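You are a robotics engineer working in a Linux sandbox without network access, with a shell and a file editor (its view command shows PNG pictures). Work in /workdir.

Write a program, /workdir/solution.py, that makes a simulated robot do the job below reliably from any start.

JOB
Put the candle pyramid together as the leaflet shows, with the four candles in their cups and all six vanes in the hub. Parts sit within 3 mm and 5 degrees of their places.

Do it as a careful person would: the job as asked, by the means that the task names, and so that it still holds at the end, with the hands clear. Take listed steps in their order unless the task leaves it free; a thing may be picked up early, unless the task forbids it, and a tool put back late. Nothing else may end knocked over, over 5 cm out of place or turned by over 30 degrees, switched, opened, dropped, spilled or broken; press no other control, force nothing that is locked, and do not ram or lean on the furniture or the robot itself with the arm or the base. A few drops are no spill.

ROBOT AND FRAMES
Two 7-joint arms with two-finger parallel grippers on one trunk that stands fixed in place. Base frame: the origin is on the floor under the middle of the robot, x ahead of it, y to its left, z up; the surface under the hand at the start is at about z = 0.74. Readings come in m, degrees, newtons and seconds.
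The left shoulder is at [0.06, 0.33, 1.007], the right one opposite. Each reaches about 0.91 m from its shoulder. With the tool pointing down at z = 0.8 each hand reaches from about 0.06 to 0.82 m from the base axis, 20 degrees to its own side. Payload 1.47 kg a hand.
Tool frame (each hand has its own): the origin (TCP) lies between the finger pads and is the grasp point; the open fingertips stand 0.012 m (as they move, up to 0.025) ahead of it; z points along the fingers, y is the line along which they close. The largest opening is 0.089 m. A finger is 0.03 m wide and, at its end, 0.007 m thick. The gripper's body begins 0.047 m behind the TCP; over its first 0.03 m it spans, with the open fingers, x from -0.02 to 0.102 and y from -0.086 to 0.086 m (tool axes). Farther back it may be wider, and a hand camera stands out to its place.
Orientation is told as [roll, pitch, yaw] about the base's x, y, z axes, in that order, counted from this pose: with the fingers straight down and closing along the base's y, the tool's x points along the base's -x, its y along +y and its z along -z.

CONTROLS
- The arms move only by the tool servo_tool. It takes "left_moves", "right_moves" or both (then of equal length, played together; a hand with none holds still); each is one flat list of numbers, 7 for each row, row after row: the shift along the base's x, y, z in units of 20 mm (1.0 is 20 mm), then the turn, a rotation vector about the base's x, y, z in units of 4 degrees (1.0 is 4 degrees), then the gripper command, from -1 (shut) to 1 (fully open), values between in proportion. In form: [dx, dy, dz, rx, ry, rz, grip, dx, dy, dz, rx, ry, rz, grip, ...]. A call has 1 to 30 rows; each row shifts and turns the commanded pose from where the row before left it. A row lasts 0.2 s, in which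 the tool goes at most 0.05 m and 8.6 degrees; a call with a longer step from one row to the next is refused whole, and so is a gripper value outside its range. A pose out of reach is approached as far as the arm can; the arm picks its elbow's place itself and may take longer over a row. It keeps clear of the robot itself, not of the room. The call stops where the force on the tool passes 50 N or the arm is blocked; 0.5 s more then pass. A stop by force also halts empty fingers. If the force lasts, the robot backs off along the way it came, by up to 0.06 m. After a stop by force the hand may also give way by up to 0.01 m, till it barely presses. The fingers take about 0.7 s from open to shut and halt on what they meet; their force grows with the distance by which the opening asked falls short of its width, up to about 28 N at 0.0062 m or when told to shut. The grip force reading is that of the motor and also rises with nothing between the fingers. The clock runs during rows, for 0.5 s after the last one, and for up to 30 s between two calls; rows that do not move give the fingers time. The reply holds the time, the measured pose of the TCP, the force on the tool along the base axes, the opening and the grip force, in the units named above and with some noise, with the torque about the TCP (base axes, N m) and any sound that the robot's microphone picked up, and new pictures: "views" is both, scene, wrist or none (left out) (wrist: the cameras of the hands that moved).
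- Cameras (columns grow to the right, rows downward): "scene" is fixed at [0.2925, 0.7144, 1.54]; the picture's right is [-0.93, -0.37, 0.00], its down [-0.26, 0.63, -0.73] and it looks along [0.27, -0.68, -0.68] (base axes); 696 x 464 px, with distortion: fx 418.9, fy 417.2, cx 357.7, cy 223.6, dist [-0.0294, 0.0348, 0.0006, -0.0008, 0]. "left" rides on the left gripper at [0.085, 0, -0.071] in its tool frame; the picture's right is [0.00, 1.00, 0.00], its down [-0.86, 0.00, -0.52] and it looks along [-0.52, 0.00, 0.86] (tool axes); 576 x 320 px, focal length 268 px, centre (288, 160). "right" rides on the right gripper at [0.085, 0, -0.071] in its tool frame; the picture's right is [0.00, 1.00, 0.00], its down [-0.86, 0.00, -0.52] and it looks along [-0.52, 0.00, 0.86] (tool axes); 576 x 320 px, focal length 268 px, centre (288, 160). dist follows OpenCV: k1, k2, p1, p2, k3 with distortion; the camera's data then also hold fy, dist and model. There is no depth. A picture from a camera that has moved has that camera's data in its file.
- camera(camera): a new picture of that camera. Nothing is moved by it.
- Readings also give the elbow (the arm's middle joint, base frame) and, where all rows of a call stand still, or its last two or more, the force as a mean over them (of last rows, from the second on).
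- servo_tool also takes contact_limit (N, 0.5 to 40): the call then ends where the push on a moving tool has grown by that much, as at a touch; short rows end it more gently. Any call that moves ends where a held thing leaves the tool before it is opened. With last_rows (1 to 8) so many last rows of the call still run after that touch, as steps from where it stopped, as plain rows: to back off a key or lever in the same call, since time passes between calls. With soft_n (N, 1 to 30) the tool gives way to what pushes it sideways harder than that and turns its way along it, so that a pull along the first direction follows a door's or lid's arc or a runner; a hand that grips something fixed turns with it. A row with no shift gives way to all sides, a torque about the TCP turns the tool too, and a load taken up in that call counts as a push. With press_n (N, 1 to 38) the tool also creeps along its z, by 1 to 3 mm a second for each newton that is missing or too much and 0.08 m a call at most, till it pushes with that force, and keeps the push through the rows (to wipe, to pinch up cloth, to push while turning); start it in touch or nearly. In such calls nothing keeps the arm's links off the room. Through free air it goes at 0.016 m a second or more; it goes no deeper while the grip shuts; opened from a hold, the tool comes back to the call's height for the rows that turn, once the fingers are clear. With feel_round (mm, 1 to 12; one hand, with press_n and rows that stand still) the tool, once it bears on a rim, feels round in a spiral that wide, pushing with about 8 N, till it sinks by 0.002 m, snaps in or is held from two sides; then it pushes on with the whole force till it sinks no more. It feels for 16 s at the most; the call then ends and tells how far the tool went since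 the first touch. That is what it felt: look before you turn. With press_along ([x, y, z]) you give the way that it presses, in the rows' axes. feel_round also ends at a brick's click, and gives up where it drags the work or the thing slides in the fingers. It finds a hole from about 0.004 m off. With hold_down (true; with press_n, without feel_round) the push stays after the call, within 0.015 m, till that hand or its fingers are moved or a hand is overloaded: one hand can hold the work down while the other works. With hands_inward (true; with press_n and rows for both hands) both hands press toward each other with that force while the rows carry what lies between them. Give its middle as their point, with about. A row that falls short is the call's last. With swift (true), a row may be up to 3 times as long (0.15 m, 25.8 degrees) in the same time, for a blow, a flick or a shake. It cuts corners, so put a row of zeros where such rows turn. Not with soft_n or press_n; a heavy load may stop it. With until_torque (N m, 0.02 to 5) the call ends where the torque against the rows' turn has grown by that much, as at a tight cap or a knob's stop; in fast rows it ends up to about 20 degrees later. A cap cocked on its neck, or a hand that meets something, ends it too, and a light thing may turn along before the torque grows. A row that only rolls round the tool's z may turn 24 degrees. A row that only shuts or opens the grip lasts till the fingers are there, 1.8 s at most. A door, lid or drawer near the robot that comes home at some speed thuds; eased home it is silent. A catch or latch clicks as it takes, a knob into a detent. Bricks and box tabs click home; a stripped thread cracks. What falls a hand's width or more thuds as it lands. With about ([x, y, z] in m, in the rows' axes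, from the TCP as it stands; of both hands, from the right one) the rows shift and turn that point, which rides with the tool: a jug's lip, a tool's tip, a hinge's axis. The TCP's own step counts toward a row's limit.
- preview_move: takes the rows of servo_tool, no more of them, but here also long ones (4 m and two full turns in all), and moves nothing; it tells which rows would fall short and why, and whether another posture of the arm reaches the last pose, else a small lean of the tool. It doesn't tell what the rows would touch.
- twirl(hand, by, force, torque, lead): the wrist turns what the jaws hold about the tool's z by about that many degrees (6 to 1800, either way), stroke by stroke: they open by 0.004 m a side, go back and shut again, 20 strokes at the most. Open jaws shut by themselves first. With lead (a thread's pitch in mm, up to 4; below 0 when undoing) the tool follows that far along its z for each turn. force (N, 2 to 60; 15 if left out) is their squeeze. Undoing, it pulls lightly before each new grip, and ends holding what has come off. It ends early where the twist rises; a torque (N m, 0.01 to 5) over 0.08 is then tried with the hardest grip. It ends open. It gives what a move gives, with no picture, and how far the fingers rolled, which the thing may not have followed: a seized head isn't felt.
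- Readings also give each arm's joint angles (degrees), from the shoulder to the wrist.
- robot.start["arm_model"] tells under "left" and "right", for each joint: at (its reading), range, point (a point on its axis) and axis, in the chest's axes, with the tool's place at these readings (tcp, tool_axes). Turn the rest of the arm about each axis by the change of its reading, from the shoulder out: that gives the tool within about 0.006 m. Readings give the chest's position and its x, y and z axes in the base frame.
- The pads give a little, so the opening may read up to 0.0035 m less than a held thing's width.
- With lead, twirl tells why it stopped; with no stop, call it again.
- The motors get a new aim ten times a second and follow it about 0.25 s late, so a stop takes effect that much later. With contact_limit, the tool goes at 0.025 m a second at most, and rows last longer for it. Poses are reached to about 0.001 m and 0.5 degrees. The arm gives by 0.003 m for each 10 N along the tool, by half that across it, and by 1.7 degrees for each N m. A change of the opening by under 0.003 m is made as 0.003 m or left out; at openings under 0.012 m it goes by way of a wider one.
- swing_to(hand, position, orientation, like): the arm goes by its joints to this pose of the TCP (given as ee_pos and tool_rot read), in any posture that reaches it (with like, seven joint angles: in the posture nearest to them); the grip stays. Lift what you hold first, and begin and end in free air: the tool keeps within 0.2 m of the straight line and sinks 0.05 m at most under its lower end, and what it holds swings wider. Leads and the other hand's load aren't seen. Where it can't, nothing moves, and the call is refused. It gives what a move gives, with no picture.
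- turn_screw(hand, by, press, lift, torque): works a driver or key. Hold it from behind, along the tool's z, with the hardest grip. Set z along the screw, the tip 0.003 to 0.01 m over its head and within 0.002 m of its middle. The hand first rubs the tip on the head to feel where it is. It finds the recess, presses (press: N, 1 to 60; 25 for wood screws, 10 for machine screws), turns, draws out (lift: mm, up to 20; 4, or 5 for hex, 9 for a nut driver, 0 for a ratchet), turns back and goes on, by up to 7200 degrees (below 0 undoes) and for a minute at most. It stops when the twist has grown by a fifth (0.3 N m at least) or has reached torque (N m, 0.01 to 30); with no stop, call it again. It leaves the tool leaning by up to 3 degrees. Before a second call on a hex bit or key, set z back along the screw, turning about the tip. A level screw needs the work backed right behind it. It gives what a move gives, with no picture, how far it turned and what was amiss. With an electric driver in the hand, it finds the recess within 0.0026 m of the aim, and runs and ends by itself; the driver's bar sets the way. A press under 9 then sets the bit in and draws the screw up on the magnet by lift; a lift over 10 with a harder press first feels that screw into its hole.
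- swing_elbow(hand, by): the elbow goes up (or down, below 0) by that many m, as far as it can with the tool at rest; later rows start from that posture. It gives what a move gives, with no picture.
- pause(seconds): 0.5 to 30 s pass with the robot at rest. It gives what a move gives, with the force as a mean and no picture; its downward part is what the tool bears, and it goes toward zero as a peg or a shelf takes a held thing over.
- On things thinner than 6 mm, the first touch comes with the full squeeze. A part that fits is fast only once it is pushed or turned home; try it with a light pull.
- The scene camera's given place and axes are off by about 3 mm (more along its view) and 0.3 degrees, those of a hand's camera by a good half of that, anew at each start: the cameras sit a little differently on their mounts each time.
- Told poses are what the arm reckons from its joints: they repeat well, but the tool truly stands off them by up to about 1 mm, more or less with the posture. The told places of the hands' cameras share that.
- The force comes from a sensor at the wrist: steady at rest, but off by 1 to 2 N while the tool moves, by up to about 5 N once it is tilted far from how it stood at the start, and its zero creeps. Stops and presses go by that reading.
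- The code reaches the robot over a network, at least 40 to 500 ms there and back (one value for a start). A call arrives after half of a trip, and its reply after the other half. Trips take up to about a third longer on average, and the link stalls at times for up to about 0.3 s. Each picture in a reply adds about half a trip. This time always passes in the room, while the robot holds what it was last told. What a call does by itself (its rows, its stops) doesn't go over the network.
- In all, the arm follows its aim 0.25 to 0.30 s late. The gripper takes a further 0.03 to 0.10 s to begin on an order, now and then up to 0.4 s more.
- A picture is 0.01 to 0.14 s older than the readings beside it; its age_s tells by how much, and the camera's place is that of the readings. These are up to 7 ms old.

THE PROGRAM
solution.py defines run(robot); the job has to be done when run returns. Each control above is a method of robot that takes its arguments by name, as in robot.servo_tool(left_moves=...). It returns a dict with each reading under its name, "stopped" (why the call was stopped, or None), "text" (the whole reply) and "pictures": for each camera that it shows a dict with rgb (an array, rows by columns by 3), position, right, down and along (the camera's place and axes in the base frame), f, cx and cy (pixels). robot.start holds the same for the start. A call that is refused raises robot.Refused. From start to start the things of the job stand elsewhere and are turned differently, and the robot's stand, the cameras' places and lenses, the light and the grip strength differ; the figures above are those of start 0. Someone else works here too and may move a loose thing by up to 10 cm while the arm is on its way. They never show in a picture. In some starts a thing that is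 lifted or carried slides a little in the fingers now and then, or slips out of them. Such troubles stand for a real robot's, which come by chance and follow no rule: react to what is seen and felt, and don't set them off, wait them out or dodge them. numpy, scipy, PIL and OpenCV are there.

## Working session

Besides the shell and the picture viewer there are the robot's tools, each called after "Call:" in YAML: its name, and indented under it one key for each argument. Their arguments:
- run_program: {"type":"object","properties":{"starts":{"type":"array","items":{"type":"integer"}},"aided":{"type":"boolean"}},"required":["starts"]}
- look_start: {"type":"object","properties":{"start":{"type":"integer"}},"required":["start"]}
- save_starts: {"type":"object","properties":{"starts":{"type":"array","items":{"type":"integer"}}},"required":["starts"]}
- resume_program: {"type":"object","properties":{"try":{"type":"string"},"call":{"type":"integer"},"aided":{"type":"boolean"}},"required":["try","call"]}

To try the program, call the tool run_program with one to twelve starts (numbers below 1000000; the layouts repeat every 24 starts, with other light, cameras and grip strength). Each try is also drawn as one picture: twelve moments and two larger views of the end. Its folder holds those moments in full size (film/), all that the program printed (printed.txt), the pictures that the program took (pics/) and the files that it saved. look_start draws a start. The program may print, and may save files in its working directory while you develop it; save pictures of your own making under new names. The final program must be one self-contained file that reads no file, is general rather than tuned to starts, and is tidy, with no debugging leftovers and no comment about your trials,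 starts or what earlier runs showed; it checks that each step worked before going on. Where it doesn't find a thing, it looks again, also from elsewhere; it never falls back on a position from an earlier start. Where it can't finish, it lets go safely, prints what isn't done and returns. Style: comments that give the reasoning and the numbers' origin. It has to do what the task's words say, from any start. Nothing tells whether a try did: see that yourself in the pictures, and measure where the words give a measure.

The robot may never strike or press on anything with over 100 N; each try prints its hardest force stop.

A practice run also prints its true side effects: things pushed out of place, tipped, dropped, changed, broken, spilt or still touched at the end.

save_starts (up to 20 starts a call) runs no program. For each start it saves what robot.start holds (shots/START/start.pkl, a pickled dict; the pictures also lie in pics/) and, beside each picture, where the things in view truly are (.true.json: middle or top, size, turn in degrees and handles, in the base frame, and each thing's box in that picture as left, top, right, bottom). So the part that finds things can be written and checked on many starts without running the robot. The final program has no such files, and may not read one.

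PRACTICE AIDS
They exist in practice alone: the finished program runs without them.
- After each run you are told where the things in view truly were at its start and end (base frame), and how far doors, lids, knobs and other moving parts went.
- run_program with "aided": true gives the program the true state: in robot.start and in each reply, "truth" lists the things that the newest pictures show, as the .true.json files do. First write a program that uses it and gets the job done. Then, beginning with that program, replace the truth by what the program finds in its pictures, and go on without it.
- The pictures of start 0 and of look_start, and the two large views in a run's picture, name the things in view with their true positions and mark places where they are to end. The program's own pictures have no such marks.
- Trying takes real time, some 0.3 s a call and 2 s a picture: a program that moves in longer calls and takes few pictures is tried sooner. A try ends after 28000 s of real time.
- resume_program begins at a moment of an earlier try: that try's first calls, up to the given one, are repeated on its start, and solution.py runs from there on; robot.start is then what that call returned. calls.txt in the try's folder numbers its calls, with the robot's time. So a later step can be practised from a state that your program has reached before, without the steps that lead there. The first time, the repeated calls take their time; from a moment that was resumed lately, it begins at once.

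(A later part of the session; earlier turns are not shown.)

```bash
cd /workdir && cat src/g_look.py; cat dev/hooks.py
```

```text
# ---------------------------------------------------------------------------
# Looking: the survey of the mat, and close measurements of single parts.
# ---------------------------------------------------------------------------

LOOK_DOWN = frame(axes=np.array([[0, -1, 0], [-1, 0, 0], [0, 0, -1.0]]))
# Views that cover one half of the mat, each spot from several sides: the point looked
# at (x, y to the arm's side), the camera's distance, its azimuth and its lean.
SURVEY = [(0.36, 0.42, 0.45, 0, -18), (0.56, 0.44, 0.45, 0, -10), (0.76, 0.42, 0.46, 0, 3),
          (0.75, 0.14, 0.46, -15, 3), (0.55, 0.08, 0.45, -20, -12), (0.37, 0.12, 0.45, -15, -20)]
SECOND_LOOK = [(0.34, 0.3, 0.42, 30, -25), (0.6, 0.55, 0.44, 35, 5), (0.88, 0.5, 0.52, 15, 22),
               (0.9, 0.22, 0.54, -10, 24), (0.7, -0.02, 0.48, -35, 14), (0.4, -0.05, 0.44, -50, 8)]
# How loosely a seated part sits in its carrier, in its own axes. Holes are about 0.3 mm too wide.
PLAY = {"turntable": spread((0.3, 0.3, 0.7), (1, 1, 0)), "tree": spread((0.5, 0.5, 2), (1, 1, 0)),
        "pillar": spread((0.3, 0.3, 1), (0.4, 0.4, 0)), "bar": spread((0.7, 0.7, 1), (0.15, 0.15, 0.3)),
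        "candle": spread((1, 1, 2), (2, 2, 0)), "hub": spread((0.6, 0.6, 2), (1, 1, 5)),
        "vane": spread((0.4, 0.4, 2), (2, 2, 1.5)), "base": spread((2, 2, 0.8), (0.1, 0.1, 1.5))}
# The share of a part's edges that a picture shows is 0.6 to 0.9 where it is, and under 0.3 where it isn't.
CLEARLY_SHOWN = 0.4


def looking(target, distance, azimuth, lean):
    """The tool's pose when its camera looks at the target, leaning from straight down towards the azimuth."""
    return frame(target) @ turn("z", azimuth) @ turn("y", -lean) @ LOOK_DOWN @ shift(z=-distance) @ inverse(CAMERA)


def carriers(part):
    """The part and those under it, down to the base."""
    return [part] + (carriers(part.seat.carrier) if part.seat else [])


def displace(rig, part, pose):
    """Give a part a new pose; what it carries goes along."""
    motion = pose @ inverse(part.pose)
    for other in rig.parts:
        if part in carriers(other):
            other.pose = motion @ other.pose


def pinch(arm):
    """The spot where the pads hold a part. It can slide between them and turn about their normal."""
    return arm.tool @ shift(z=fingertip(arm.opening) - 0.012)


def refit(rig, views, parts, reach=5):
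    """Fit these parts together to the pictures and correct their poses. Returns for each part
    how well the pictures show its edges (0 to 1), or None where it is hidden.

    The first picture counts as exact; the others may be off as a whole, as the arms'
    readings are. So the parts' places to each other come out better than their places in the room.
    """
    motions = []  # for each: a frame as it stands, where it is expected, and how far it may be from there
    for part in parts:
        holder = next((arm for arm in rig.arms if arm.held is part), None)
        if holder:
            sigma = spread(3, 6) if holder.grip.rough else spread((2, 0.4, 2), (0.7, 3, 0.7))
            motions.append((pinch(holder), pinch(holder), sigma))
        elif part.seat:
            if part.kind in (*ROUND, "hub"):
                part.seat.local = part.seat.local @ turn("z", heading(inverse(part.seat.pose) @ part.pose))
            motions.append((part.pose, part.seat.pose, PLAY[part.kind]))
        elif part.kind == "base":
            motions.append((part.pose, shift(*part.pose[:2, 3], TABLE) @ turn("z", heading(part.pose)), PLAY["base"]))
        else:
            motions.append((frame(part.middle), frame(part.middle), np.maximum(freedom(part.kind) * 0.6, spread(0.7, 0.1))))
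    motions += [(frame(parts[0].middle), frame(parts[0].middle), spread(0.8, 0.1))] * (len(views) - 1)
    origins, pivots, sigmas = zip(*motions)
    undo = [inverse(origin) for origin in origins]

    def motion(indices, unknowns):
        total = np.eye(4)
        for k in indices:
            total = pivots[k] @ nudge(unknowns[6 * k:6 * k + 6]) @ undo[k] @ total
        return total

    def chain(part):
        return [parts.index(link) for link in carriers(part) if link in parts]

    sightings = [Sighting(view, part.shape, lambda u, links=chain(part) + [len(parts) + v - 1] * (v > 0), pose=part.pose:
                          motion(links, u) @ pose, rig.blockers(part))
                 for v, view in enumerate(views) for part in parts]
    start = np.concatenate([as_step(inverse(pivot) @ origin) for pivot, origin in zip(pivots, origins)])
    fit = fit_edges(sightings, np.concatenate(sigmas), reach, start)
    for part, pose in [(part, motion(chain(part), fit.unknowns) @ part.pose) for part in rig.parts]:
        part.pose = pose
    for arm in rig.arms:
        if arm.held:
            arm.hold = inverse(arm.tool) @ arm.held.pose
    shown = [fit.shown[fit.owners % len(parts) == k] for k in range(len(parts))]
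    fitted(rig, views, parts, fit, shown)  #D
    return {part: edges.mean() if len(edges) > 20 else None for part, edges in zip(parts, shown)}


def best_guess(rig, views, parts, guesses, pivot, sigma):
    """Of these motions of the frame `pivot`, the one that lays the most of the parts' edges on
    the pictures, after a fit. The first guess, the likeliest, has a head start."""
    def fit_from(guess):
        return fit_edges([Sighting(view, part.shape, lambda u, part=part: pivot @ guess @ nudge(u) @ inverse(pivot) @ part.pose,
                                   rig.blockers(*parts)) for view in views for part in parts], sigma, reach=7)

    fits = [fit_from(guess) for guess in guesses]
    index = int(np.argmax([fit.support + 0.04 * (fit is fits[0]) for fit in fits]))
    dbg("      guess", parts[0].kind, fmt(guesses[index] @ nudge(fits[index].unknowns)), [round(float(fit.support), 2) for fit in fits][:12])  #D
    return pivot @ guesses[index] @ nudge(fits[index].unknowns) @ inverse(pivot)


def find_rotor(rig, views):
    """The hub turns at a touch. The colour of its vanes tells roughly where to, else its slots do."""
    hub, vanes = rig.one("hub"), [vane for vane in rig.all_of("vane") if vane.seat]
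    held = [(arm.held.shape, arm.held.pose) for arm in rig.arms if arm.held]

    def colour(angle):
        motion = hub.pose @ turn("z", angle) @ inverse(hub.pose)
        return sum(fill(views, Part("vane", motion @ vane.pose), held) for vane in vanes)

    angles = sorted(range(4, 360, 4), key=colour)[-4:] if vanes else range(6, 60, 6)
    motion = best_guess(rig, views, [hub] + vanes, [turn("z", angle) for angle in (0, *angles)], hub.pose,
                        spread(1.5, (0.5, 0.5, 4)))
    displace(rig, hub, hub.pose @ turn("z", heading(inverse(hub.pose) @ motion @ hub.pose)))


def find_in_hand(rig, arm, views):
    """Search for a held part that has slid down or swung round between the pads."""
    down = inverse(arm.tool)[:3, :3] @ -UP * (1, 0, 1)
    guesses = [frame(down * slide) @ turn("y", swing * sign) for slide in (0, 0.007, 0.014)
               for swing in range(0, 36, 5) for sign in (1, -1)[:1 + (swing > 0)]]
    motion = best_guess(rig, views, [arm.held], guesses, pinch(arm), spread((3, 0.5, 3), (1, 4, 1)))
    arm.held.pose = motion @ arm.held.pose
    arm.hold = inverse(arm.tool) @ arm.held.pose


def borne_out(rig, views, part, support):
    """Whether a part's edges and colour are where they should be. What is hidden is taken on trust."""
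    return support is None or (support > CLEARLY_SHOWN and fill(views, part, rig.blockers(part)) > 0.45)


def settle_on_mat(part):
    """One picture tells distance poorly, but a loose part's lowest point is on the mat."""
    height = carry(part.pose, part.shape.corners)[:, 2].min() - TABLE
    if abs(height) < 0.0035 and tilt(part.pose) > 10:
        part.pose = shift(z=-height) @ part.pose


def viewpoints(rig, arm, points, other_tools, other_eye=None, distances=(0.18, 0.23, 0.3)):
    """Tool poses from which the arm's camera sees these points well, the best first. They keep clear
    of the other hand at each of `other_tools`, and look from another side than `other_eye`."""
    centre, other = points.mean(axis=0), rig.other(arm)
    tools = np.array([looking(centre, distance, azimuth, lean) for distance in distances
                      for azimuth in range(0, 360, 15) for lean in (-75, -65, -50, -35, 0, 20)])
    eyes = (tools @ CAMERA)[:, :3, 3]
    prices = 15 * np.linalg.norm(eyes - centre, axis=1)
    if other_eye is not None:
        prices += 4 * (unit(eyes - centre) @ unit(other_eye - centre)) ** 2
    strain = arm.posture(tools).strain
    prices += 2 * strain ** 2
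    for tool in other_tools:
        fit = np.isfinite(prices) & (strain < 0.9)
        spare = np.zeros(len(tools))
        spare[fit] = rig.room(arm, tools[fit], FULL_OPENING, other_tool=(tool, other.opening))
        prices[spare < 0.012] = np.inf
    best = [index for (index,) in ranked(prices)[:60]]
    for index in best:
        hidden = np.zeros(len(points), bool)
        for shape, pose in rig.blockers() + other.outline:
            hidden |= shape.hides(carry(inverse(pose), points), carry(inverse(pose), eyes[index]))
        prices[index] += 8 * hidden.mean()
    return tools[sorted(best, key=lambda index: prices[index])]


def watch(rig, arm, points, *others):
    """Bring the free hand's camera to bear on the points. Tells whether it could."""
    return any(rig.try_travel(arm, tool, FULL_OPENING) for tool in viewpoints(rig, arm, points, *others)[:5])


def look_over(rig, spots):
    """Pictures of the mat from each free hand, taken from higher up where the pyramid is in the way."""
    views = {arm: [] for arm in rig.arms if not arm.held}
    for arm in rig.arms:
        rig.park(arm)
    for arm in views:
        rig.set_opening(arm, FULL_OPENING)
        for x, y, distance, azimuth, lean in spots:
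            for more in (0, 0.04, 0.08):
                tool = looking((x, y * arm.side, TABLE), distance + more, azimuth * arm.side, lean)
                if rig.room(arm, tool[None], FULL_OPENING)[0] > 0.02 and rig.try_travel(arm, tool):
                    views[arm].append(rig.snap(arm))
                    break
        rig.park(arm)
    return views


def poll(views):
    """The votes over the whole reach of the arms, in cells of 4 mm."""
    return Votes(views, (0.2, -0.8), (1.05, 0.8), 0.004)


def calibrate(rig, by_arm):
    """Find how each camera sits on its hand."""
    for views in by_arm.values():
        fit_mount(views)
    base, quality = Search(poll(sum(by_arm.values(), [])), "base").best([])
    for arm, views in by_arm.items():
        arm.mount, fit = fit_mount(views, base if quality > 1 else None)
        dbg("mount", arm.name, fmt(arm.mount), "%.2f" % fit.support)  #D


def still_there(rig, votes, part):
    views = [view for view in votes.nearest_views(part.middle) if np.linalg.norm(view.eye - part.middle) < 0.6]
    if not views or any(arm.held is part for arm in rig.arms):
        return True
    if part.kind == "hub" and part.seat:
        find_rotor(rig, views)
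    return borne_out(rig, views, part, refit(rig, views, [part], reach=4)[part])


def survey(rig):
    """Bring the list of things up to date: keep those that are still there, and search for the rest."""
    views = []
    for spots in (SURVEY, SECOND_LOOK):
        by_arm = look_over(rig, spots)
        if rig.mat is None:
            calibrate(rig, by_arm)
        views += sum(by_arm.values(), [])
        votes = poll(views)
        rig.mat = rig.mat or votes.mat_corners()
        votes.claim_beyond(*rig.mat)
        for base in rig.all_of("base"):
            if not still_there(rig, votes, base):
                found, quality = Search(votes, "base").best([])
                if quality > 0.7:
                    displace(rig, base, max(found.pose @ spins("bar"), key=lambda pose: pose[:3, 0] @ base.pose[:3, 0]))
        known = rig.all_of("leaflet", "base") or list(filter(None, [votes.leaflet()]))
        for part in sorted(rig.all_of(*STEPS, *HOLDERS), key=lambda part: len(carriers(part))):
            if all(link in known for link in carriers(part)[1:]) and still_there(rig, votes, part):
                known.append(part)
            else: dbg("   GONE", part.kind, part.middle.round(3), bool(part.seat))  #D
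        take_stock(votes, known)
        rig.parts = known
        for part in rig.all_of(*STEPS):
            settle_on_mat(part)
        if all(len(rig.all_of(kind)) >= count for kind, count in KIT.items()):
            break
import pickle as _pk, time as _time, os as _os
_LOG=None
def dbg(*a):
    global _LOG
    if _LOG is None: _LOG=open('log.txt','w')
    print(*a,file=_LOG,flush=True)
U6=np.array([1e3,1e3,1e3,57.2958,57.2958,57.2958])
def fmt(pose): return str(((as_step(pose)*U6).round(1)+0.0).tolist())
_NAME={'pyramid base':'base','turntable':'turntable','wooden fir tree':'tree','pillar':'pillar','bridge bar':'bar','candle':'candle','vane hub':'hub','vane':'vane'}
_N=[0,0]
def seen(view,reply):
    tr=reply.get('truth');view.truth=(tr['things'] if isinstance(tr,dict) else tr) or []
    _N[0]+=1;view.number=_N[0]
def fitted(rig,views,parts,fit,shown):
    _N[1]+=1
    dbg('    fit %d views'%_N[1],[v.number for v in views],'offs',[(fit.unknowns[6*k:6*k+3]*1000).round(1).tolist() for k in range(len(parts),len(parts)+len(views)-1)])
    newest=max(views,key=lambda v:v.number)
    T=newest.truth+[t for v in views for t in v.truth]
    for k,p in enumerate(parts):
        c=[t for t in T if _NAME.get(t['name'])==p.kind and np.linalg.norm(p.middle-t['centre'])<0.03]
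        t=min(c,key=lambda t:round(np.linalg.norm(p.middle-t['centre']),2),default=None)
        dbg('       %-9s sup %.2f n%4d fill %.2f'%(p.kind,shown[k].mean() if len(shown[k]) else 0,len(shown[k]),fill(views,p,rig.blockers(p))),'d',((fit.unknowns[6*k:6*k+6]*U6).round(1)+0.0).tolist(),
            'T %s tilt %.1f/%.1f'%(((p.middle-t['centre'])*1000).round(1).tolist(),tilt(p.pose),t['tilt']) if t else '')
    if len(views)<=2 and all(np.linalg.norm(v.eye-parts[0].middle)<0.4 for v in views):
        ims=[]
        for v in views:
            im=v.rgb[...,::-1].astype(np.uint8).copy()
            for p in parts:
                px=v.project(carry(p.pose,v.edges_of(p.shape,p.pose,rig.blockers(p))[0])).round().astype(int)
                im[px[:,1],px[:,0]]=(255,255,0)
            ims.append(im)
        cv2.imwrite('fit%03d.jpg'%_N[1],np.hstack(ims),[cv2.IMWRITE_JPEG_QUALITY,92])
_T=[0.0,0]
def sent(rig,arm,poses,reply):
    old=arm.tool; arm.read(reply); _T[0]=reply['time']
    dev=(arm.elbow-arm.posture(arm.tool[None]).elbow[0])*1000
    dbg("         rows",arm.name,len(poses),"err",fmt(inverse(poses[-1])@arm.tool),"F",arm.force.round(1),"w %.1f"%(arm.opening*1000),'ELB %s'%dev.round() if np.linalg.norm(dev)>70 else '',(reply["stopped"] or "")[:75],"t %.1f"%reply["time"])
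def checkpoint(rig):
    _T[1]+=1
    dbg('CHECKPOINT',_T[1],'seated',sum(bool(p.seat) for p in rig.parts),'t %.1f'%_T[0],'cpu %.0f'%_time.process_time())
    if not any(a.held for a in rig.arms):
        _pk.dump(dict(parts=[(p.kind,p.pose,p.seat and (rig.parts.index(p.seat.carrier),p.seat.local,p.seat.depth)) for p in rig.parts],mat=rig.mat,mounts=[a.mount for a in rig.arms],grips=[a.grip_command for a in rig.arms],tools=[a.tool for a in rig.arms],t=_T[0]),open('state%d.pkl'%_T[1],'wb'))
EXTRA={'hub':0.025}
def learn(s):
    off=inverse(s.seat.pose)@s.part.pose
    if s.part.kind=='hub' and off[2,3]<0.012 and np.linalg.norm(off[:2,3])<0.002:
        s.seat.local=s.seat.local@shift(z=off[2,3]); dbg('LEARNED bore',HUB_BORE-off[2,3]*1000); return True
```

```bash
cd /workdir && cat src/e_motion.py
```

```text
# ---------------------------------------------------------------------------
# The arms: what they can reach, what they would touch, and moving them.
# ---------------------------------------------------------------------------

# Link measures, read from robot.start["arm_model"].
UPPER_ARM, FOREARM, FOREARM_BEND = 0.2977, 0.3512, np.radians(12.75)
WRIST_OFFSET, WRIST_TO_TCP = 0.076, 0.2468
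# Near its end stop (175) the last joint makes the arm throw its elbow about.
ROLL_LIMIT = 155
TOOL_DOWN = turn("x", 180)  # fingers down, camera towards +x
READING_ZERO = np.diag([-1.0, 1.0, -1.0])  # the tool's axes where its angles read zero


class Trouble(Exception):
    """A step didn't work out; the caller tries it another way or gives up."""


@dataclass
class Posture:
    strain: np.ndarray  # 0 for an easy posture, over 1 where it can't be reached
    roll: np.ndarray  # angle of the last joint
    elbow: np.ndarray
    wrist: np.ndarray


class Arm:
    def __init__(self, name, start):
        self.name = name
        self.side = 1 if name == "left" else -1
        chest = frame(start["chest position"], np.array(start["chest axes"]).T)
        self.shoulder = carry(chest, start["arm_model"][name]["point"][0])
        self.mount = np.eye(4)  # from the camera's told pose to its true one
        self.grip_command = 1.0
        self.held = None  # the part in the fingers ...
        self.hold = None  # ... its pose in the tool's frame ...
        self.grip = None  # ... and the grip that it was taken with
        self.read(start)
        # It waits beside the mat, where the other arm never needs to go.
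        self.rest = frame(self.shoulder + (0.25, 0.2 * self.side, 0.09)) @ turn("z", 40 * self.side) @ TOOL_DOWN

    def read(self, reply):
        angles = reply[f"{self.name}_tool_rot"]
        self.tool = frame(reply[f"{self.name}_ee_pos"],
                          Rotation.from_euler("xyz", angles, degrees=True).as_matrix() @ READING_ZERO)
        self.opening = reply[f"{self.name}_gripper_width"]
        self.force = np.array(reply[f"{self.name}_wrist_force"])
        self.joints = reply[f"{self.name}_joint angles"]
        self.elbow = np.array(reply[f"{self.name}_elbow"])
        if self.held:
            self.held.pose = self.tool @ self.hold

    @property
    def grip_now(self):
        """The grip as it has turned out."""
        return replace(self.grip, tool=inverse(self.hold))

    @property
    def outline(self):
        """What of the hand may stand in the other camera's way."""
        return [(finger_shadow(round(self.opening, 3)), self.tool), (HAND_BODY, self.tool)]

    def posture(self, tools):
        """The elbow-up posture for each of an array of tool poses."""
        def across(v, axis):
            return unit(v - np.sum(v * axis, axis=-1, keepdims=True) * axis)

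        tool_x, tool_z = tools[:, :3, 0], tools[:, :3, 2]
        flange = tools[:, :3, 3] - WRIST_TO_TCP * tool_z
        offset = across(flange - self.shoulder, tool_z)
        # The wrist's sideways offset lies in the plane of forearm and tool, so iterate.
        for _ in range(12):
            wrist = flange - WRIST_OFFSET * offset
            span = np.linalg.norm(wrist - self.shoulder, axis=1, keepdims=True)
            line = (wrist - self.shoulder) / span
            along = np.clip((UPPER_ARM ** 2 - FOREARM ** 2 + span ** 2) / (2 * span), -UPPER_ARM, UPPER_ARM)
            above = across(UP, line)
            elbow = self.shoulder + along * line + np.sqrt(UPPER_ARM ** 2 - along ** 2) * above
            link = unit(wrist - elbow)
            axis = np.cos(FOREARM_BEND) * link + np.sin(FOREARM_BEND) * np.cross(np.cross(above, line), link)
            previous, offset = offset, unit(offset + across(axis, tool_z))
        roll = np.degrees(np.arctan2(np.sum(np.cross(offset, tool_x) * tool_z, axis=1),
                                     np.sum(offset * tool_x, axis=1)))
        bend = angle_between(axis, tool_z)
        out = np.hypot(*(wrist - self.shoulder)[:, :2].T)
        strain = np.max([(span[:, 0] - 0.56) / (UPPER_ARM + FOREARM - 0.006 - 0.56),  # stretched out
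                         (0.22 - out) / 0.08,  # folded over the shoulder
                         (np.abs(roll) - 110) / (ROLL_LIMIT - 110),
                         (35 - bend) / 20, (bend - 120) / 30,  # the wrist straight or doubled up
                         (offset[:, 2] * -1 - 0.5) / 0.3,  # the wrist flipped over
                         angle_between(previous, offset) / 1.0,
                         np.zeros(len(tools))], axis=0)
        return Posture(strain, roll, elbow, wrist)

    def spheres(self, tools, opening, posture):
        """Centres of the spheres that fill hand and arm for each pose, their radii and room."""
        hand = hand_spheres(round(opening, 3))
        centres = np.einsum("nij,kj->nki", tools[:, :3, :3], hand[:, :3]) + tools[:, None, :3, 3]
        flange = tools[:, :3, 3] - WRIST_TO_TCP * tools[:, :3, 2]
        links = [flange] + [posture.wrist + share * (posture.elbow - posture.wrist) for share in np.linspace(0, 1, 6)]
        links += [(posture.elbow + self.shoulder) / 2]
        radii = [0.048, 0.07] + [0.06] * 6
        return (np.concatenate([centres, np.stack(links, axis=1)], axis=1),
                np.r_[hand[:, 3], radii], np.r_[hand[:, 4], [0.015] * len(links)])


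@functools.lru_cache(maxsize=None)
def part_spheres(kind):
    """Small spheres over a part's surface, for checking where it is carried."""
    shape = SHAPES[kind]
    points = np.vstack([shape.corners, shape.surface[0]])
    return points[np.unique(np.round(points / 0.014), axis=0, return_index=True)[1]]


def glide(start, end, extra_turns=0, step=0.012, degrees=3.0):
    """Poses on the straight way from start to end. The turn is split into one about the
    vertical and a tip, so that what is upright at both ends stays upright."""
    x, y, z, w = Rotation.from_matrix(end[:3, :3] @ start[:3, :3].T).as_quat(canonical=True)
    about_vertical = np.degrees(2 * np.arctan2(z, w))
    tip = as_step(turn("z", -about_vertical) @ frame(axes=end[:3, :3] @ start[:3, :3].T))[3:]
    about_vertical += 360 * extra_turns
    count = int(max(gap(start, end) / step, np.hypot(about_vertical, np.degrees(np.linalg.norm(tip))) / degrees)) + 1
    shares = np.arange(1, count + 1)[:, None] / count
    poses = np.tile(np.eye(4), (count, 1, 1))
    poses[:, :3, 3] = start[:3, 3] + shares * (end[:3, 3] - start[:3, 3])
    turns = Rotation.from_rotvec(shares * UP * about_vertical, degrees=True) * Rotation.from_rotvec(shares * tip)
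    poses[:, :3, :3] = turns.as_matrix() @ start[:3, :3]
    return poses


class Rig:
    """The robot, and the things it knows of."""

    def __init__(self, robot):
        self.robot = robot
        self.arms = [Arm(name, robot.start) for name in ("right", "left")]
        self.parts = []
        self.mat = None  # its near right and far left corners
        self.room_made = False
        self.failures = []  # the arm and tool pose of each grip that came to nothing

    def other(self, arm):
        return self.arms[1 - self.arms.index(arm)]

    def all_of(self, *kinds):
        return [part for part in self.parts if part.kind in kinds]

    def one(self, kind):
        return self.all_of(kind)[0]

    def blockers(self, *apart_from):
        return [(part.shape, part.pose) for part in self.parts if part not in apart_from]

    def times_failed(self, arm, tool):
        return sum(failed is arm and gap(pose, tool) < 0.015 and angle_between(pose[:3, :3].T, tool[:3, :3].T).max() < 20
                   for failed, pose in self.failures)

    # --- What a pose would cost -------------------------------------------

    def room(self, arm, tools, opening, ignore=(), load=None, other_tool=None, posture=None):
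        """The least spare room (m) of hand and arm at each pose; below zero is too close.

        `load` is a carried part with its pose in the tool. The other arm is taken
        where it stands, or at `other_tool` (a pose and an opening).
        """
        centres, radii, keep = arm.spheres(tools, opening, posture or arm.posture(tools))
        # Only the fingers go lower than the wooden holders, which are under 30 mm high.
        floor = TABLE + np.where(radii > 0.011, 0.028, 0.0)
        if load:
            points = carry(load[1], part_spheres(load[0].kind))
            carried = np.einsum("nij,kj->nki", tools[:, :3, :3], points) + tools[:, None, :3, 3]
            centres = np.concatenate([centres, carried], axis=1)
            radii, keep = np.r_[radii, np.full(len(points), 0.004)], np.r_[keep, np.full(len(points), 0.002)]
            floor = np.r_[floor, np.full(len(points), TABLE)]
            ignore = (*ignore, load[0])
        need = radii + keep
        spare = np.minimum((centres[..., 2] - floor - need).min(axis=1), 0.03)
        flat, within = centres.reshape(-1, 3), np.tile(need + 0.03, len(tools))
        for part in self.parts:
            if part not in ignore:
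                distance = part.shape.distance(carry(inverse(part.pose), flat), within)
                spare = np.minimum(spare, (distance.reshape(len(tools), -1) - need).min(axis=1))
        other = self.other(arm)
        other_pose, other_opening = other_tool or (other.tool, other.opening)
        theirs, their_radii, their_keep = other.spheres(other_pose[None], other_opening, other.posture(other_pose[None]))
        apart = cdist(flat, theirs[0]) - (their_radii + their_keep)
        return np.minimum(spare, (apart.min(axis=1).reshape(len(tools), -1) - need).min(axis=1))

    def cost(self, arm, tools, opening, **surroundings):
        """A price for each pose: infinite where it is out of reach or too close to something."""
        posture = arm.posture(tools)
        price = np.full(len(tools), np.inf)
        fit = posture.strain < 1
        if fit.any():
            spare = self.room(arm, tools[fit], opening, **surroundings)
            price[fit] = np.where(spare > 0, 2 * posture.strain[fit] ** 2 + 2 * np.exp(-np.abs(spare) / 0.005), np.inf)
        return price

    def routes(self, arm, start, goal, opening, **surroundings):
        """Lists of poses that lead from start to goal through free air, the shortest first."""
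        ends = np.array([start, goal])
        posture = arm.posture(ends)
        # Near its ends a way may be as tight or as stretched as they are themselves.
        strain_allowed = max(1.0, posture.strain.max() + 0.03)
        end_room = np.minimum(self.room(arm, ends, opening, **surroundings), 0.012) - 0.002

        def passable(poses):
            along = arm.posture(poses)
            if along.strain.max() > strain_allowed or np.abs(np.diff(along.roll)).max(initial=0) > 40:
                return False
            from_ends = np.linalg.norm(poses[:, None, :3, 3] - ends[:, :3, 3], axis=2)
            wanted = np.minimum((end_room + 0.15 * np.maximum(from_ends - 0.02, 0)).min(axis=1), 0.02)
            return bool(np.all(self.room(arm, poses, opening, posture=along, **surroundings) >= wanted))

        def exits(pose):
            """Poses that are reached from this one by a short straight move, up or back to the shoulder."""
            inward = unit((arm.shoulder - pose[:3, 3]) * (1, 1, 0))
            found = [(0.0, pose, [])]
            for back, rise, pull in itertools.product((0, 0.06), (0, 0.05, 0.11, 0.18, 0.26, 0.34), (0, 0.09, 0.2)):
                stops = [pose, pose @ shift(z=-back)]
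                stops.append(frame(UP * rise / 2) @ stops[-1])
                stops.append(frame(UP * rise / 2 + inward * pull) @ stops[-1])
                way = np.concatenate([glide(a, b) for a, b in zip(stops, stops[1:])])
                if back + rise + pull and stops[-1][2, 3] < 1.32 and passable(way):
                    found.append((back + rise + pull, stops[-1], [pose, *way]))
            return found

        def crossing(a, b):
            for extra_turns in (0, 1, -1):
                way = glide(a, b, extra_turns)
                if passable(np.concatenate([[a], way])):
                    return list(way)
            return None

        direct = crossing(start, goal)
        if direct:
            yield direct
        outs = [sorted(exits(pose), key=lambda found: found[0]) for pose in ends]
        pairs = sorted(itertools.product(*outs), key=lambda pair: pair[0][0] + pair[1][0] + gap(pair[0][1], pair[1][1]))
        for (_, a, out), (_, b, back_in) in pairs[1:40] + pairs[40::5]:
            way = crossing(a, b)
            if way:
                yield out + way + back_in[::-1]
                break
        # Failing that, go by an easy pose in front of the shoulder.
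        for x, y, z in ((0.38, 0, 0.15), (0.36, -0.15, 0.22), (0.32, 0.15, 0.2)):
            via = frame(arm.shoulder + (x, y * arm.side, z)) @ TOOL_DOWN
            halves = []
            for pose, found in zip(ends, outs):
                ways = ((out, crossing(a, via)) for _, a, out in found)
                halves.append(next(([pose] + out + way for out, way in ways if way), None))
            if all(halves):
                yield halves[0] + halves[1][::-1]

    # --- Commands -----------------------------------------------------------

    def note(self, reply):
        """Take in a reply's readings. A part that has slipped out has to be found again."""
        for arm in self.arms:
            arm.read(reply)
        for arm in self.arms:
            # The thinnest thing held, a vane's blade, keeps the fingers 2 mm apart.
            if arm.held and arm.opening < MM:
                part, arm.held = arm.held, None
                self.parts.remove(part)
                raise Trouble(f"the {part.kind} has slipped out of the {arm.name} hand")
        return reply

    def rows(self, arm, poses):
        """The moves that lead through these poses, as an argument for the robot."""
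        rows = []
        for previous, pose in zip([arm.tool, *poses], poses):
            turned = Rotation.from_matrix(pose[:3, :3] @ previous[:3, :3].T).as_rotvec(degrees=True)
            rows += [*(pose[:3, 3] - previous[:3, 3]) / 0.02, *turned / 4, arm.grip_command]
        return {f"{arm.name}_moves": np.round(rows, 5).tolist()}

    def send(self, arm, poses, **options):
        """Run through these poses, one row each. Returns why the robot stopped, if it did."""
        for first in range(0, len(poses), 30):
            reply = self.robot.servo_tool(**self.rows(arm, poses[first:first + 30]), **options)
            sent(self, arm, poses[first:first + 30], reply)  #D
            if self.note(reply)["stopped"] or gap(arm.tool, poses[first:first + 30][-1]) > 0.006:
                return reply["stopped"] or "it fell short"
        return None

    def follow(self, arm, poses, speed):
        """Move along closely spaced poses at up to `speed` (m a row), easing in and out."""
        poses = np.array([arm.tool, *poses])
        turns = Rotation.from_matrix(poses[:, :3, :3])
        steps = np.maximum(np.linalg.norm(np.diff(poses[:, :3, 3], axis=0), axis=1) / speed,
                           np.degrees((turns[1:] * turns[:-1].inv()).magnitude()) / 7)
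        progress = np.r_[0, np.cumsum(steps + 1e-6)]
        count = int(np.ceil(progress[-1])) + 2
        pace = np.minimum(np.minimum(np.arange(count) + 1, count - np.arange(count) - 0.5) / 2.2, 1)
        marks = np.minimum(np.cumsum(pace) / pace.sum(), 1) * progress[-1]
        rows = [frame([np.interp(mark, progress, poses[:, k, 3]) for k in range(3)], axes)
                for mark, axes in zip(marks, Slerp(progress, turns)(marks).as_matrix())]
        stopped = self.send(arm, rows + [poses[-1]])
        if stopped:
            raise Trouble(f"the {arm.name} arm didn't get where it was sent ({stopped})")

    def straight(self, arm, goal, speed=0.012):
        self.follow(arm, glide(arm.tool, goal), speed)

    def feel(self, arm, offsets, limit=4.0):
        """Creep through these offsets from where the tool is, one row each, and tell whether a touch
        stopped it. The stop comes a row late and each millimetre adds 3 N, so rows are kept short."""
        return bool(self.send(arm, [frame(offset) @ arm.tool for offset in offsets], contact_limit=limit))

    def in_reach(self, arm, way):
        """Ask the robot, since its elbow isn't always where `posture` puts it."""
        poses = way[::-(len(way) // 30 + 1)][::-1]
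        text = self.robot.preview_move(**self.rows(arm, poses))["text"]
        if "fall short" in text: dbg("      preview:", text[:300])  #D
        return "fall short" not in text

    def try_travel(self, arm, goal, opening=None):
        """Go to the goal if there is a free way; an empty hand takes up this opening first."""
        load = (arm.held, arm.hold) if arm.held else None
        ways = self.routes(arm, arm.tool, goal, opening or arm.opening, load=load)
        way = next((way for way in ways if self.in_reach(arm, way)), None)
        if way is None:
            dbg("      no route", arm.name, goal[:3, 3].round(3))  #D
            return False
        if opening:
            arm.grip_command = 2 * opening / FULL_OPENING - 1
        self.follow(arm, way, 0.028 if load else 0.04)
        # The elbow tends to sag sideways on the way, where it wasn't planned for.
        if arm.elbow[2] < arm.posture(arm.tool[None]).elbow[0, 2] - 0.015:
            reply = self.robot.swing_elbow(hand=arm.name, by=0.2)
            sent(self, arm, [arm.tool], reply)  #D
            self.note(reply)
        return True

    def park(self, arm):
        """Take the arm to its resting place; the other goes first if it stands in the way."""
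        def gets_there(arm):
            return gap(arm.tool, arm.rest) < 0.02 or self.try_travel(arm, arm.rest)

        if not (gets_there(arm) or gets_there(self.other(arm)) and gets_there(arm)):
            raise Trouble(f"no free way back for the {arm.name} arm")

    def set_opening(self, arm, opening):
        arm.grip_command = float(np.clip(2 * opening / FULL_OPENING - 1, -1, 1))
        self.send(arm, [arm.tool] * 3)

    def unwind(self):
        """The arms may start with the last joint near its stop: swing each to an easy posture."""
        for arm in self.arms:
            # A swing may sink by 0.05 m, and the leaflet reaches to 0.27 m over the mat.
            self.straight(arm, shift(z=max(0, TABLE + 0.38 - arm.tool[2, 3])) @ arm.tool, 0.03)
        for arm in sorted(self.arms, key=lambda arm: -arm.side * arm.tool[1, 3]):
            goal = shift(z=0.04) @ arm.rest
            angles = Rotation.from_matrix(goal[:3, :3] @ READING_ZERO).as_euler("xyz", degrees=True)
            self.note(self.robot.swing_to(hand=arm.name, position=goal[:3, 3].tolist(), orientation=angles.tolist(),
                                          like=[-40, -35, 0, 125, 0, 90, 0]))

    def snap(self, arm):
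        reply = self.robot.camera(camera=arm.name)
        view = View(reply["pictures"][arm.name], arm.mount, arm.tool, arm.opening, self.other(arm).outline)
        seen(view, reply)  #D
        return view
```

```bash
cd /workdir && cat src/f_plan.py
```

```text
# ---------------------------------------------------------------------------
# Planning: which hand takes a part, how, and which seat it goes to.
# ---------------------------------------------------------------------------

# The leaflet's steps in their order: what carries the part, its poses there, how far it slides in.
BAR_SEAT = SOCKET_TOP + PILLAR_LENGTH - 2 * PILLAR_TENON
SHAFT_OVER_BAR = BASE_TOP + SHAFT_LENGTH - BAR_SEAT
STEPS = {
    "turntable": ("base", [shift(z=BASE_TOP * MM)], BEARING_TOP - BASE_TOP),
    "tree": ("turntable", [shift(z=COLLAR_TOP * MM)], SHAFT_LENGTH - COLLAR_TOP),
    "pillar": ("base", [frame(np.r_[at, SOCKET_TOP - PILLAR_TENON] * MM) for at in SOCKETS], PILLAR_TENON),
    "bar": ("base", [shift(z=BAR_SEAT * MM)], SHAFT_OVER_BAR),
    "candle": ("base", [frame(np.r_[at, BASE_TOP] * MM) for at in CUPS], CUP_TOP - BASE_TOP),
    # The bar guides the shaft's top, and is much easier to see than the shaft itself.
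    "hub": ("bar", [shift(z=(SHAFT_OVER_BAR - HUB_BORE) * MM)], HUB_BORE),
    "vane": ("hub", [turn("z", angle) @ shift(SLOT_RADIUS * MM, 0, HUB_TOP * MM) for angle in range(0, 360, 60)],
             VANE_TENON)}
STAND_OFF = 0.06  # the fingers come and go along this straight way
HOVER = 0.025  # a part is brought this far over its seat's mouth, and lifted as far clear of a holder
LIFT = 0.022 + HOVER  # the turntable stands deepest in its holder


def free_seats(rig, kind):
    carrier, poses, depth = STEPS[kind]
    taken = [part.seat.local for part in rig.all_of(kind) if part.seat]
    return [Seat(rig.one(carrier), pose, depth * MM) for pose in poses if all(gap(pose, other) > MM for other in taken)]


@functools.lru_cache(maxsize=None)
def spins(kind):
    """The turns about its z that make no difference to a part in its seat or in the fingers."""
    return np.array([turn("z", angle) for angle in range(0, 360, {"vane": 360, "bar": 180}.get(kind, 15))])


@functools.lru_cache(maxsize=None)
def symmetries(kind):
    """Pillars and the bar are also the same upside down."""
    middle = frame(SHAPES[kind].middle)
    flipped = middle @ turn("x", 180) @ inverse(middle) @ spins(kind)
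    return np.concatenate([spins(kind), flipped]) if kind in ("pillar", "bar") else spins(kind)


@dataclass(eq=False)
class Grip:
    tool: np.ndarray  # the tool's pose in the part's frame
    width: float  # of the part between the pads
    opening: float  # of the fingers as they come to it
    release: float  # and as they leave it in its seat; None if it can't be seated with this grip
    price: float
    rough: bool = False  # the pads don't lie flat on it, so it may turn as they close

    def spun(self, spin):
        return replace(self, tool=spin @ self.tool)

    def clears(self, shape):
        """Whether the open hand stays off the part itself."""
        hand = hand_spheres(round(self.opening, 3))
        return np.all(shape.distance(carry(self.tool, hand[:, :3]), np.full(len(hand), 0.06)) > hand[:, 3] + 0.002)


def grip_at(tips, lean, width, spare, release, price, within=np.eye(4)):
    """A grip that closes along y of the frame `within`, with the middle of the fingertips
    at `tips` (x and z, mm) and the fingers leaning from straight down towards +x."""
    tool = shift(tips[0] * MM, 0, tips[1] * MM) @ turn("y", -lean) @ TOOL_DOWN @ shift(z=-fingertip(width * MM))
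    return Grip(within @ tool, width * MM, (width + spare) * MM, release and (width + release) * MM, price)


def corner_offsets(lean):
    """How far a corner of the 30 mm wide fingertip lies beside and under its middle."""
    return 15 * abs(np.cos(np.radians(lean))), 15 * abs(np.sin(np.radians(lean)))


def round_grips(low, width, lying_height, leans=range(-45, 61, 15)):
    """Grips on a round part that reach down to z = low. The more the fingers lean, the farther
    past the axis they go, except for a part that lies on the mat: there they stop short of it."""
    for lean in leans:
        beside, under = corner_offsets(lean)
        past = np.sign(lean) * (abs(lean) / 3 - 15 + beside)
        # Fingers that lean forwards hide the part's foot from their own camera.
        yield grip_at((past, low + under), lean, width, 22, 18, (max(lean, 0) / 60) ** 2 + (lean / 90) ** 2)
    for lean in (-60, 45, 60, 75, 90):
        beside, under = corner_offsets(lean)
        yield grip_at((np.sign(lean) * (lying_height - 2 - beside), low + under), lean, width, 22, 18, 3.0)


def bar_grips():
    """Beside the middle hole, where the shaft comes through."""
    for x, lean in itertools.product((-40, 40), range(-45, 61, 15)):
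        yield grip_at((x, 2.5 + corner_offsets(lean)[1]), lean, 23.6, 22, 18, (lean / 40) ** 2)


def vane_grips():
    """A vane goes into the hub held by its block. One that lies on its side
    is taken by the blade and passed to the other hand."""
    for side, lean in itertools.product((1, -1), range(-45, 46, 15)):
        facing, under = turn("z", 90 - 90 * side), corner_offsets(lean)[1]
        # The fingers must fit between the blade's root and the blocks of the next vanes.
        for outward in (0.5, 2.5):
            yield grip_at((side * outward + 0.12 * lean, 3 + under), lean, 12, 16, 4, (lean / 35) ** 2, facing)
        for edge, x, depth in itertools.product((90, -90), (60, 78), (-4, 2)):
            across = BLADE @ shift(x * MM) @ turn("x", edge) @ facing
            yield grip_at((0, under - depth), lean, 2, 13, None, 0.3 - depth / 10 + (lean / 45) ** 2, across)


@functools.lru_cache(maxsize=None)
def grips(kind):
    # The heights leave the pads on the widest stretch near each part's top. The
    # tree is held from the side, because the shaft comes up through its tip.
    found = {"turntable": round_grips(178, 6, 9), "tree": round_grips(36.5, 32, 14, (-60, -45, -35, 50, 60, 70)),
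             "pillar": round_grips(116, 18, 9), "candle": round_grips(38, 14, 7), "hub": round_grips(26, 19.6, 14),
             "bar": bar_grips(), "vane": vane_grips()}[kind]
    return [grip for grip in found if grip.clears(SHAPES[kind])]


def rough_grips(rig, part, count=60000):
    """Grips found by trial for a part that lies awkwardly. The fingers come from above and stay
    off the mat; their pads meet the part at two opposite spots, well inside their edges."""
    random = np.random.default_rng(0)
    points, normals = carry(part.pose, part.shape.surface[0]), part.shape.surface[1] @ part.pose[:3, :3].T
    chosen = random.choice(len(points), count)
    y = unit(normals[chosen] + random.normal(0, 0.2, (count, 3))) * random.choice((-1, 1), (count, 1))
    z = unit(y * y[:, 2:] - UP)
    lean = np.radians(random.uniform(-60, 60, (count, 1)))
    z = np.cos(lean) * z + np.sin(lean) * np.cross(y, z)
    tips = np.tile(np.eye(4), (count, 1, 1))
    tips[:, :3, :3] = np.stack([np.cross(y, z), y, z], axis=2)
    tips[:, :3, 3] = points[chosen] + tips[:, :3, 0] * random.uniform(-0.013, 0.013, (count, 1)) + z * 0.012
    tips = tips[np.abs(y[:, 2]) < 0.7]
    tips = tips[np.min([arm.posture(tips @ shift(z=-0.025)).strain for arm in rig.arms], axis=0) < 1][:4000]

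    def between_pads(pose, inset):
        local = carry(inverse(pose), points)
        return local[(np.abs(local[:, 0]) < 0.015 - inset) & (local[:, 2] < -inset) & (local[:, 2] > inset - 0.04)]

    found = []
    for pose in tips:
        across = between_pads(pose, 0)[:, 1]
        corners = list(itertools.product((-0.015, 0.015), (across.min() - 0.013, across.max() + 0.013), [0]))
        pose = shift(z=max(0, TABLE + 0.0012 - carry(pose, corners)[:, 2].min())) @ pose
        inner, outer = between_pads(pose, 0.0015), between_pads(pose, -0.0015)
        if len(inner) < 20:
            continue
        low, high = inner[:, 1].min(), inner[:, 1].max()
        sides = inner[inner[:, 1] < low + 0.001][:, ::2], inner[inner[:, 1] > high - 0.001][:, ::2]
        askew = cdist(*sides).min() / (high - low + 0.002)
        if askew < 0.3 and np.ptp(outer[:, 1]) - 0.003 < high - low < 0.06:
            width = np.ceil((high - low) / 0.003) * 0.003  # few sizes, so that many are checked at once
            tool = inverse(part.pose) @ pose @ shift(y=(low + high) / 2, z=-fingertip(width))
            price = 2 + 5 * askew + 4 / np.sqrt(min(map(len, sides)))
            found.append(Grip(tool, width, width + 0.011, None, price, rough=True))
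    return [grip for grip in found if grip.clears(part.shape)]


def station_costs(rig, arm, part, poses, choices, lift, releasing=False):
    """What it costs to take or leave the part at each pose (columns) with each grip (rows),
    coming straight along the fingers and lifting straight up, the other arm at rest."""
    prices = np.zeros((len(choices), len(poses)))
    tools = poses[None] @ np.array([grip.tool for grip in choices]).reshape(-1, 1, 4, 4)
    shut = np.array([grip.width for grip in choices])
    wide = np.array([grip.release if releasing else grip.opening for grip in choices])
    stages = [(tools, wide), (tools, shut)]
    stages += [(tools @ shift(z=-STAND_OFF * share), wide) for share in (1, 0.6, 0.3)]
    stages += [(shift(z=lift * share) @ tools, shut) for share in (1, 0.6, 0.3)]
    for stage, openings in stages:
        for opening in set(openings):
            open_ones = np.isfinite(prices) & (openings == opening)[:, None]
            if open_ones.any():
                price = rig.cost(arm, stage[open_ones], opening, ignore=[part],
                                 other_tool=(rig.other(arm).rest, FULL_OPENING))
                prices[open_ones] = np.maximum(prices[open_ones], price)
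    return prices


def seat_costs(rig, arm, part, seats, choices):
    """Costs by grip, seat and spin."""
    poses = np.concatenate([seat.pose @ spins(part.kind) for seat in seats])
    prices = station_costs(rig, arm, part, poses, choices, seats[0].depth + HOVER, releasing=True)
    return prices.reshape(len(choices), len(seats), -1)


def ranked(prices):
    """The indices of the finite prices, the cheapest first."""
    order = np.argsort(prices, axis=None, kind="stable")[:np.isfinite(prices).sum()]
    return list(zip(*np.unravel_index(order, prices.shape)))


def hands_apart(first, second):
    """The spare room between two open hands on one part, the second also on its way in."""
    a, b = hand_spheres(round(first.opening, 3)), hand_spheres(round(second.opening, 3))
    need = (a[:, 3] + a[:, 4])[:, None] + b[:, 3] + b[:, 4]
    return min((cdist(carry(first.tool @ shift(z=-out), a[:, :3]), carry(second.tool @ shift(z=-back), b[:, :3]))
                - need).min() for out, back in ((0, 0), (0, 0.025), (0.025, 0)))


def meetings(rig, part, giver, first, second):
    """Poses of the part at which one hand can pass it to the other, the best first.
    They are low and away from the pyramid, so that a part that slips does no harm."""
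    taker, base = rig.other(giver), rig.one("base").pose[:2, 3]
    spots = np.array(list(itertools.product((0.3, 0.38, 0.46, 0.54), np.arange(-0.24, 0.25, 0.08), (0.92, 1.0, 1.1))))
    spots = spots[np.linalg.norm(spots[:, :2] - base, axis=1) > 0.17]
    turns = Rotation.random(300, random_state=0).as_matrix()
    poses = np.tile(np.eye(4), (len(spots) * len(turns), 1, 1))
    poses[:, :3, 3], poses[:, :3, :3] = np.repeat(spots, len(turns), axis=0), np.tile(turns, (len(spots), 1, 1))
    poses = poses @ frame(-part.shape.middle)
    pairs = ((giver, first), (taker, second))
    for arm, grip in pairs:  # the fingers point down or level, never back at their own shoulder
        along = (poses @ grip.tool)[:, :3, 2]
        poses = poses[(along[:, 2] < 0.1) & (along[:, 1] * arm.side < 0.3) & (along[:, 0] > -0.4)]
    prices = 4 * (poses[:, 2, 3] - 0.9)
    for arm, grip in pairs:
        for back in (0, STAND_OFF):
            strain = arm.posture(poses @ grip.tool @ shift(z=-back)).strain
            prices += np.where(strain < 0.85, strain ** 2, np.inf)
    wanted = min(0.015, hands_apart(first, second) - 0.001)
    for (index,) in ranked(prices)[:100]:
        pose = poses[index]
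        if all(rig.room(arm, np.array([pose @ grip.tool, pose @ grip.tool @ shift(z=-STAND_OFF)]), grip.opening,
                        ignore=[part], other_tool=(pose @ theirs.tool, theirs.opening)).min() > wanted
               for (arm, grip), (_, theirs) in (pairs, pairs[::-1])):
            yield pose


def mat_poses(rig, part):
    """Poses in which the part would lie firmly on a free spot of the mat, away from its edges."""
    poses = np.array([shift(x, y, TABLE) @ turn("z", angle) @ frame(-carry(rest, part.shape.middle) * (1, 1, 0)) @ rest
                      for x in np.arange(max(0.32, rig.mat[0][0] + 0.08), 0.7, 0.07) for y in np.arange(-0.4, 0.41, 0.08)
                      for rest in FIRM.get(part.kind, [FLAT]) for angle in range(0, 360, 30)])
    points = np.array([carry(pose, part_spheres(part.kind)) for pose in poses])
    spare = np.full(points.shape[:2], np.inf)
    for other in rig.parts:
        if other is not part:
            local = carry(inverse(other.pose), points.reshape(-1, 3))
            spare = np.minimum(spare, other.shape.distance(local, np.full(len(local), 0.03)).reshape(spare.shape))
    return poses[spare.min(axis=1) > 0.025]


@dataclass
class Plan:
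    price: float
    part: Part
    arm: Arm
    grip: Grip
    second: Grip = None  # the other hand's grip, if the part is passed on
    stop: np.ndarray = None  # its pose on the mat, if it is first laid down somewhere handier


class Planner:
    """Ways to bring a part to one of the free seats for its kind."""
    PASSING, LAYING_DOWN = 2.5, 4.0  # the prices of these detours

    def __init__(self, rig, part, seats):
        """Without seats, every grip that a part can be seated with is taken to work."""
        self.rig, self.kind = rig, part.kind
        finals = [grip for grip in grips(part.kind) if grip.release]
        self.placing = {arm: dict(zip(finals, seat_costs(rig, arm, part, seats, finals).min(axis=(1, 2))
                                      if seats else np.zeros(len(finals)))) for arm in rig.arms}

    def takes(self, part, pose, rough=False):
        """(price, arm, grip, turn) for each way of taking the part up from this pose, the best first."""
        choices, turns = (rough_grips(self.rig, part), [np.eye(4)]) if rough else (grips(self.kind), symmetries(self.kind))
        found = []
        for arm in self.rig.arms:
            prices = station_costs(self.rig, arm, part, pose @ turns, choices, LIFT)
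            for g, t in ranked(prices):
                grip = choices[g]
                again = self.rig.times_failed(arm, pose @ turns[t] @ grip.tool)
                found.append((prices[g, t] + grip.price + 3 * again, arm, grip, turns[t]))
        return sorted(found, key=lambda take: take[0])

    def direct(self, part, takes):
        return [Plan(price + self.placing[arm].get(grip, np.inf), part, arm, grip.spun(spin))
                for price, arm, grip, spin in takes]

    def passed(self, part, takes, under):
        """The best plan with a handover that costs less than `under`, in a list."""
        options = []
        for price, arm, grip, spin in takes[:60]:
            seconds = sorted(((cost + second.price, second) for second, cost in self.placing[self.rig.other(arm)].items()),
                             key=lambda pair: pair[0])
            options += [Plan(price + cost + self.PASSING, part, arm, grip.spun(spin), second.spun(other_spin))
                        for cost, second in seconds[:12] if price + cost + self.PASSING < under
                        for other_spin in spins(self.kind)[::1 + len(spins(self.kind)) // 8]]
        roomy = (plan for plan in sorted(options, key=lambda plan: plan.price)[:3000]
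                 if hands_apart(plan.grip, plan.second) > 0.003)
        workable = (plan for plan in itertools.islice(roomy, 25)
                    if next(meetings(self.rig, part, plan.arm, plan.grip, plan.second), None) is not None)
        return list(itertools.islice(workable, 1))

    def from_pose(self, part, pose, under=np.inf):
        """The takes at this pose, and the plans that need no stop on the mat."""
        takes = self.takes(part, pose)
        found = self.direct(part, takes)
        return takes, found + self.passed(part, takes, min([under] + [plan.price for plan in found]))

    def laid_down(self, part, takes, under):
        """A plan with a stop on the mat that costs less than `under`, in a list."""
        poses = mat_poses(self.rig, part)
        random, found = np.random.default_rng(len(self.rig.failures)), []
        for price, arm, grip, spin in takes[:18:6]:
            putting = station_costs(self.rig, arm, part, shift(z=0.002) @ poses, [grip], LIFT)[0] + price + self.LAYING_DOWN
            # The easiest spots are much alike, so chance spreads the ones that are tried.
            for (index,) in ranked(putting + random.uniform(0, 3, len(poses)))[:12]:
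                if putting[index] < under:
                    onward = self.from_pose(part, poses[index], under - putting[index])[1]
                    total = putting[index] + min((plan.price for plan in onward), default=np.inf)
                    if total < under:
                        under, found = total, [Plan(total, part, arm, grip.spun(spin), stop=poses[index])]
        return found

    def plans(self, parts):
        """The best few plans for any of these parts. Detours are looked at when nothing is easy."""
        found, takes = [], {}

        def cheapest():
            return min((plan.price for plan in found), default=np.inf)

        for part in parts:
            takes[part], more = self.from_pose(part, part.pose, cheapest())
            found += more
        for part in parts:
            if cheapest() > 7:
                rough = self.takes(part, part.pose, rough=True)
                ways = sorted(takes[part] + rough, key=lambda take: take[0])
                found += self.passed(part, rough, cheapest())
                found += self.laid_down(part, ways, cheapest())
        return sorted((plan for plan in found if plan.price < np.inf), key=lambda plan: plan.price)[:12]


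def early_move(rig, part):
    """A plan that lays a part somewhere handier, if the finished pyramid would stand in its way."""
    planner, pyramid = Planner(rig, part, []), Part("pyramid", rig.one("base").pose)

    def ways():
        found = planner.takes(part, part.pose)
        if not found or found[0][0] > 5:
            found = sorted(found + planner.takes(part, part.pose, rough=True), key=lambda take: take[0])
        return found

    now = ways()
    rig.parts.append(pyramid)
    later = ways()
    hindered = now and (not later or later[0][0] > now[0][0] + 3)
    found = planner.laid_down(part, now, np.inf) if hindered else []
    rig.parts.remove(pyramid)
    return found
```

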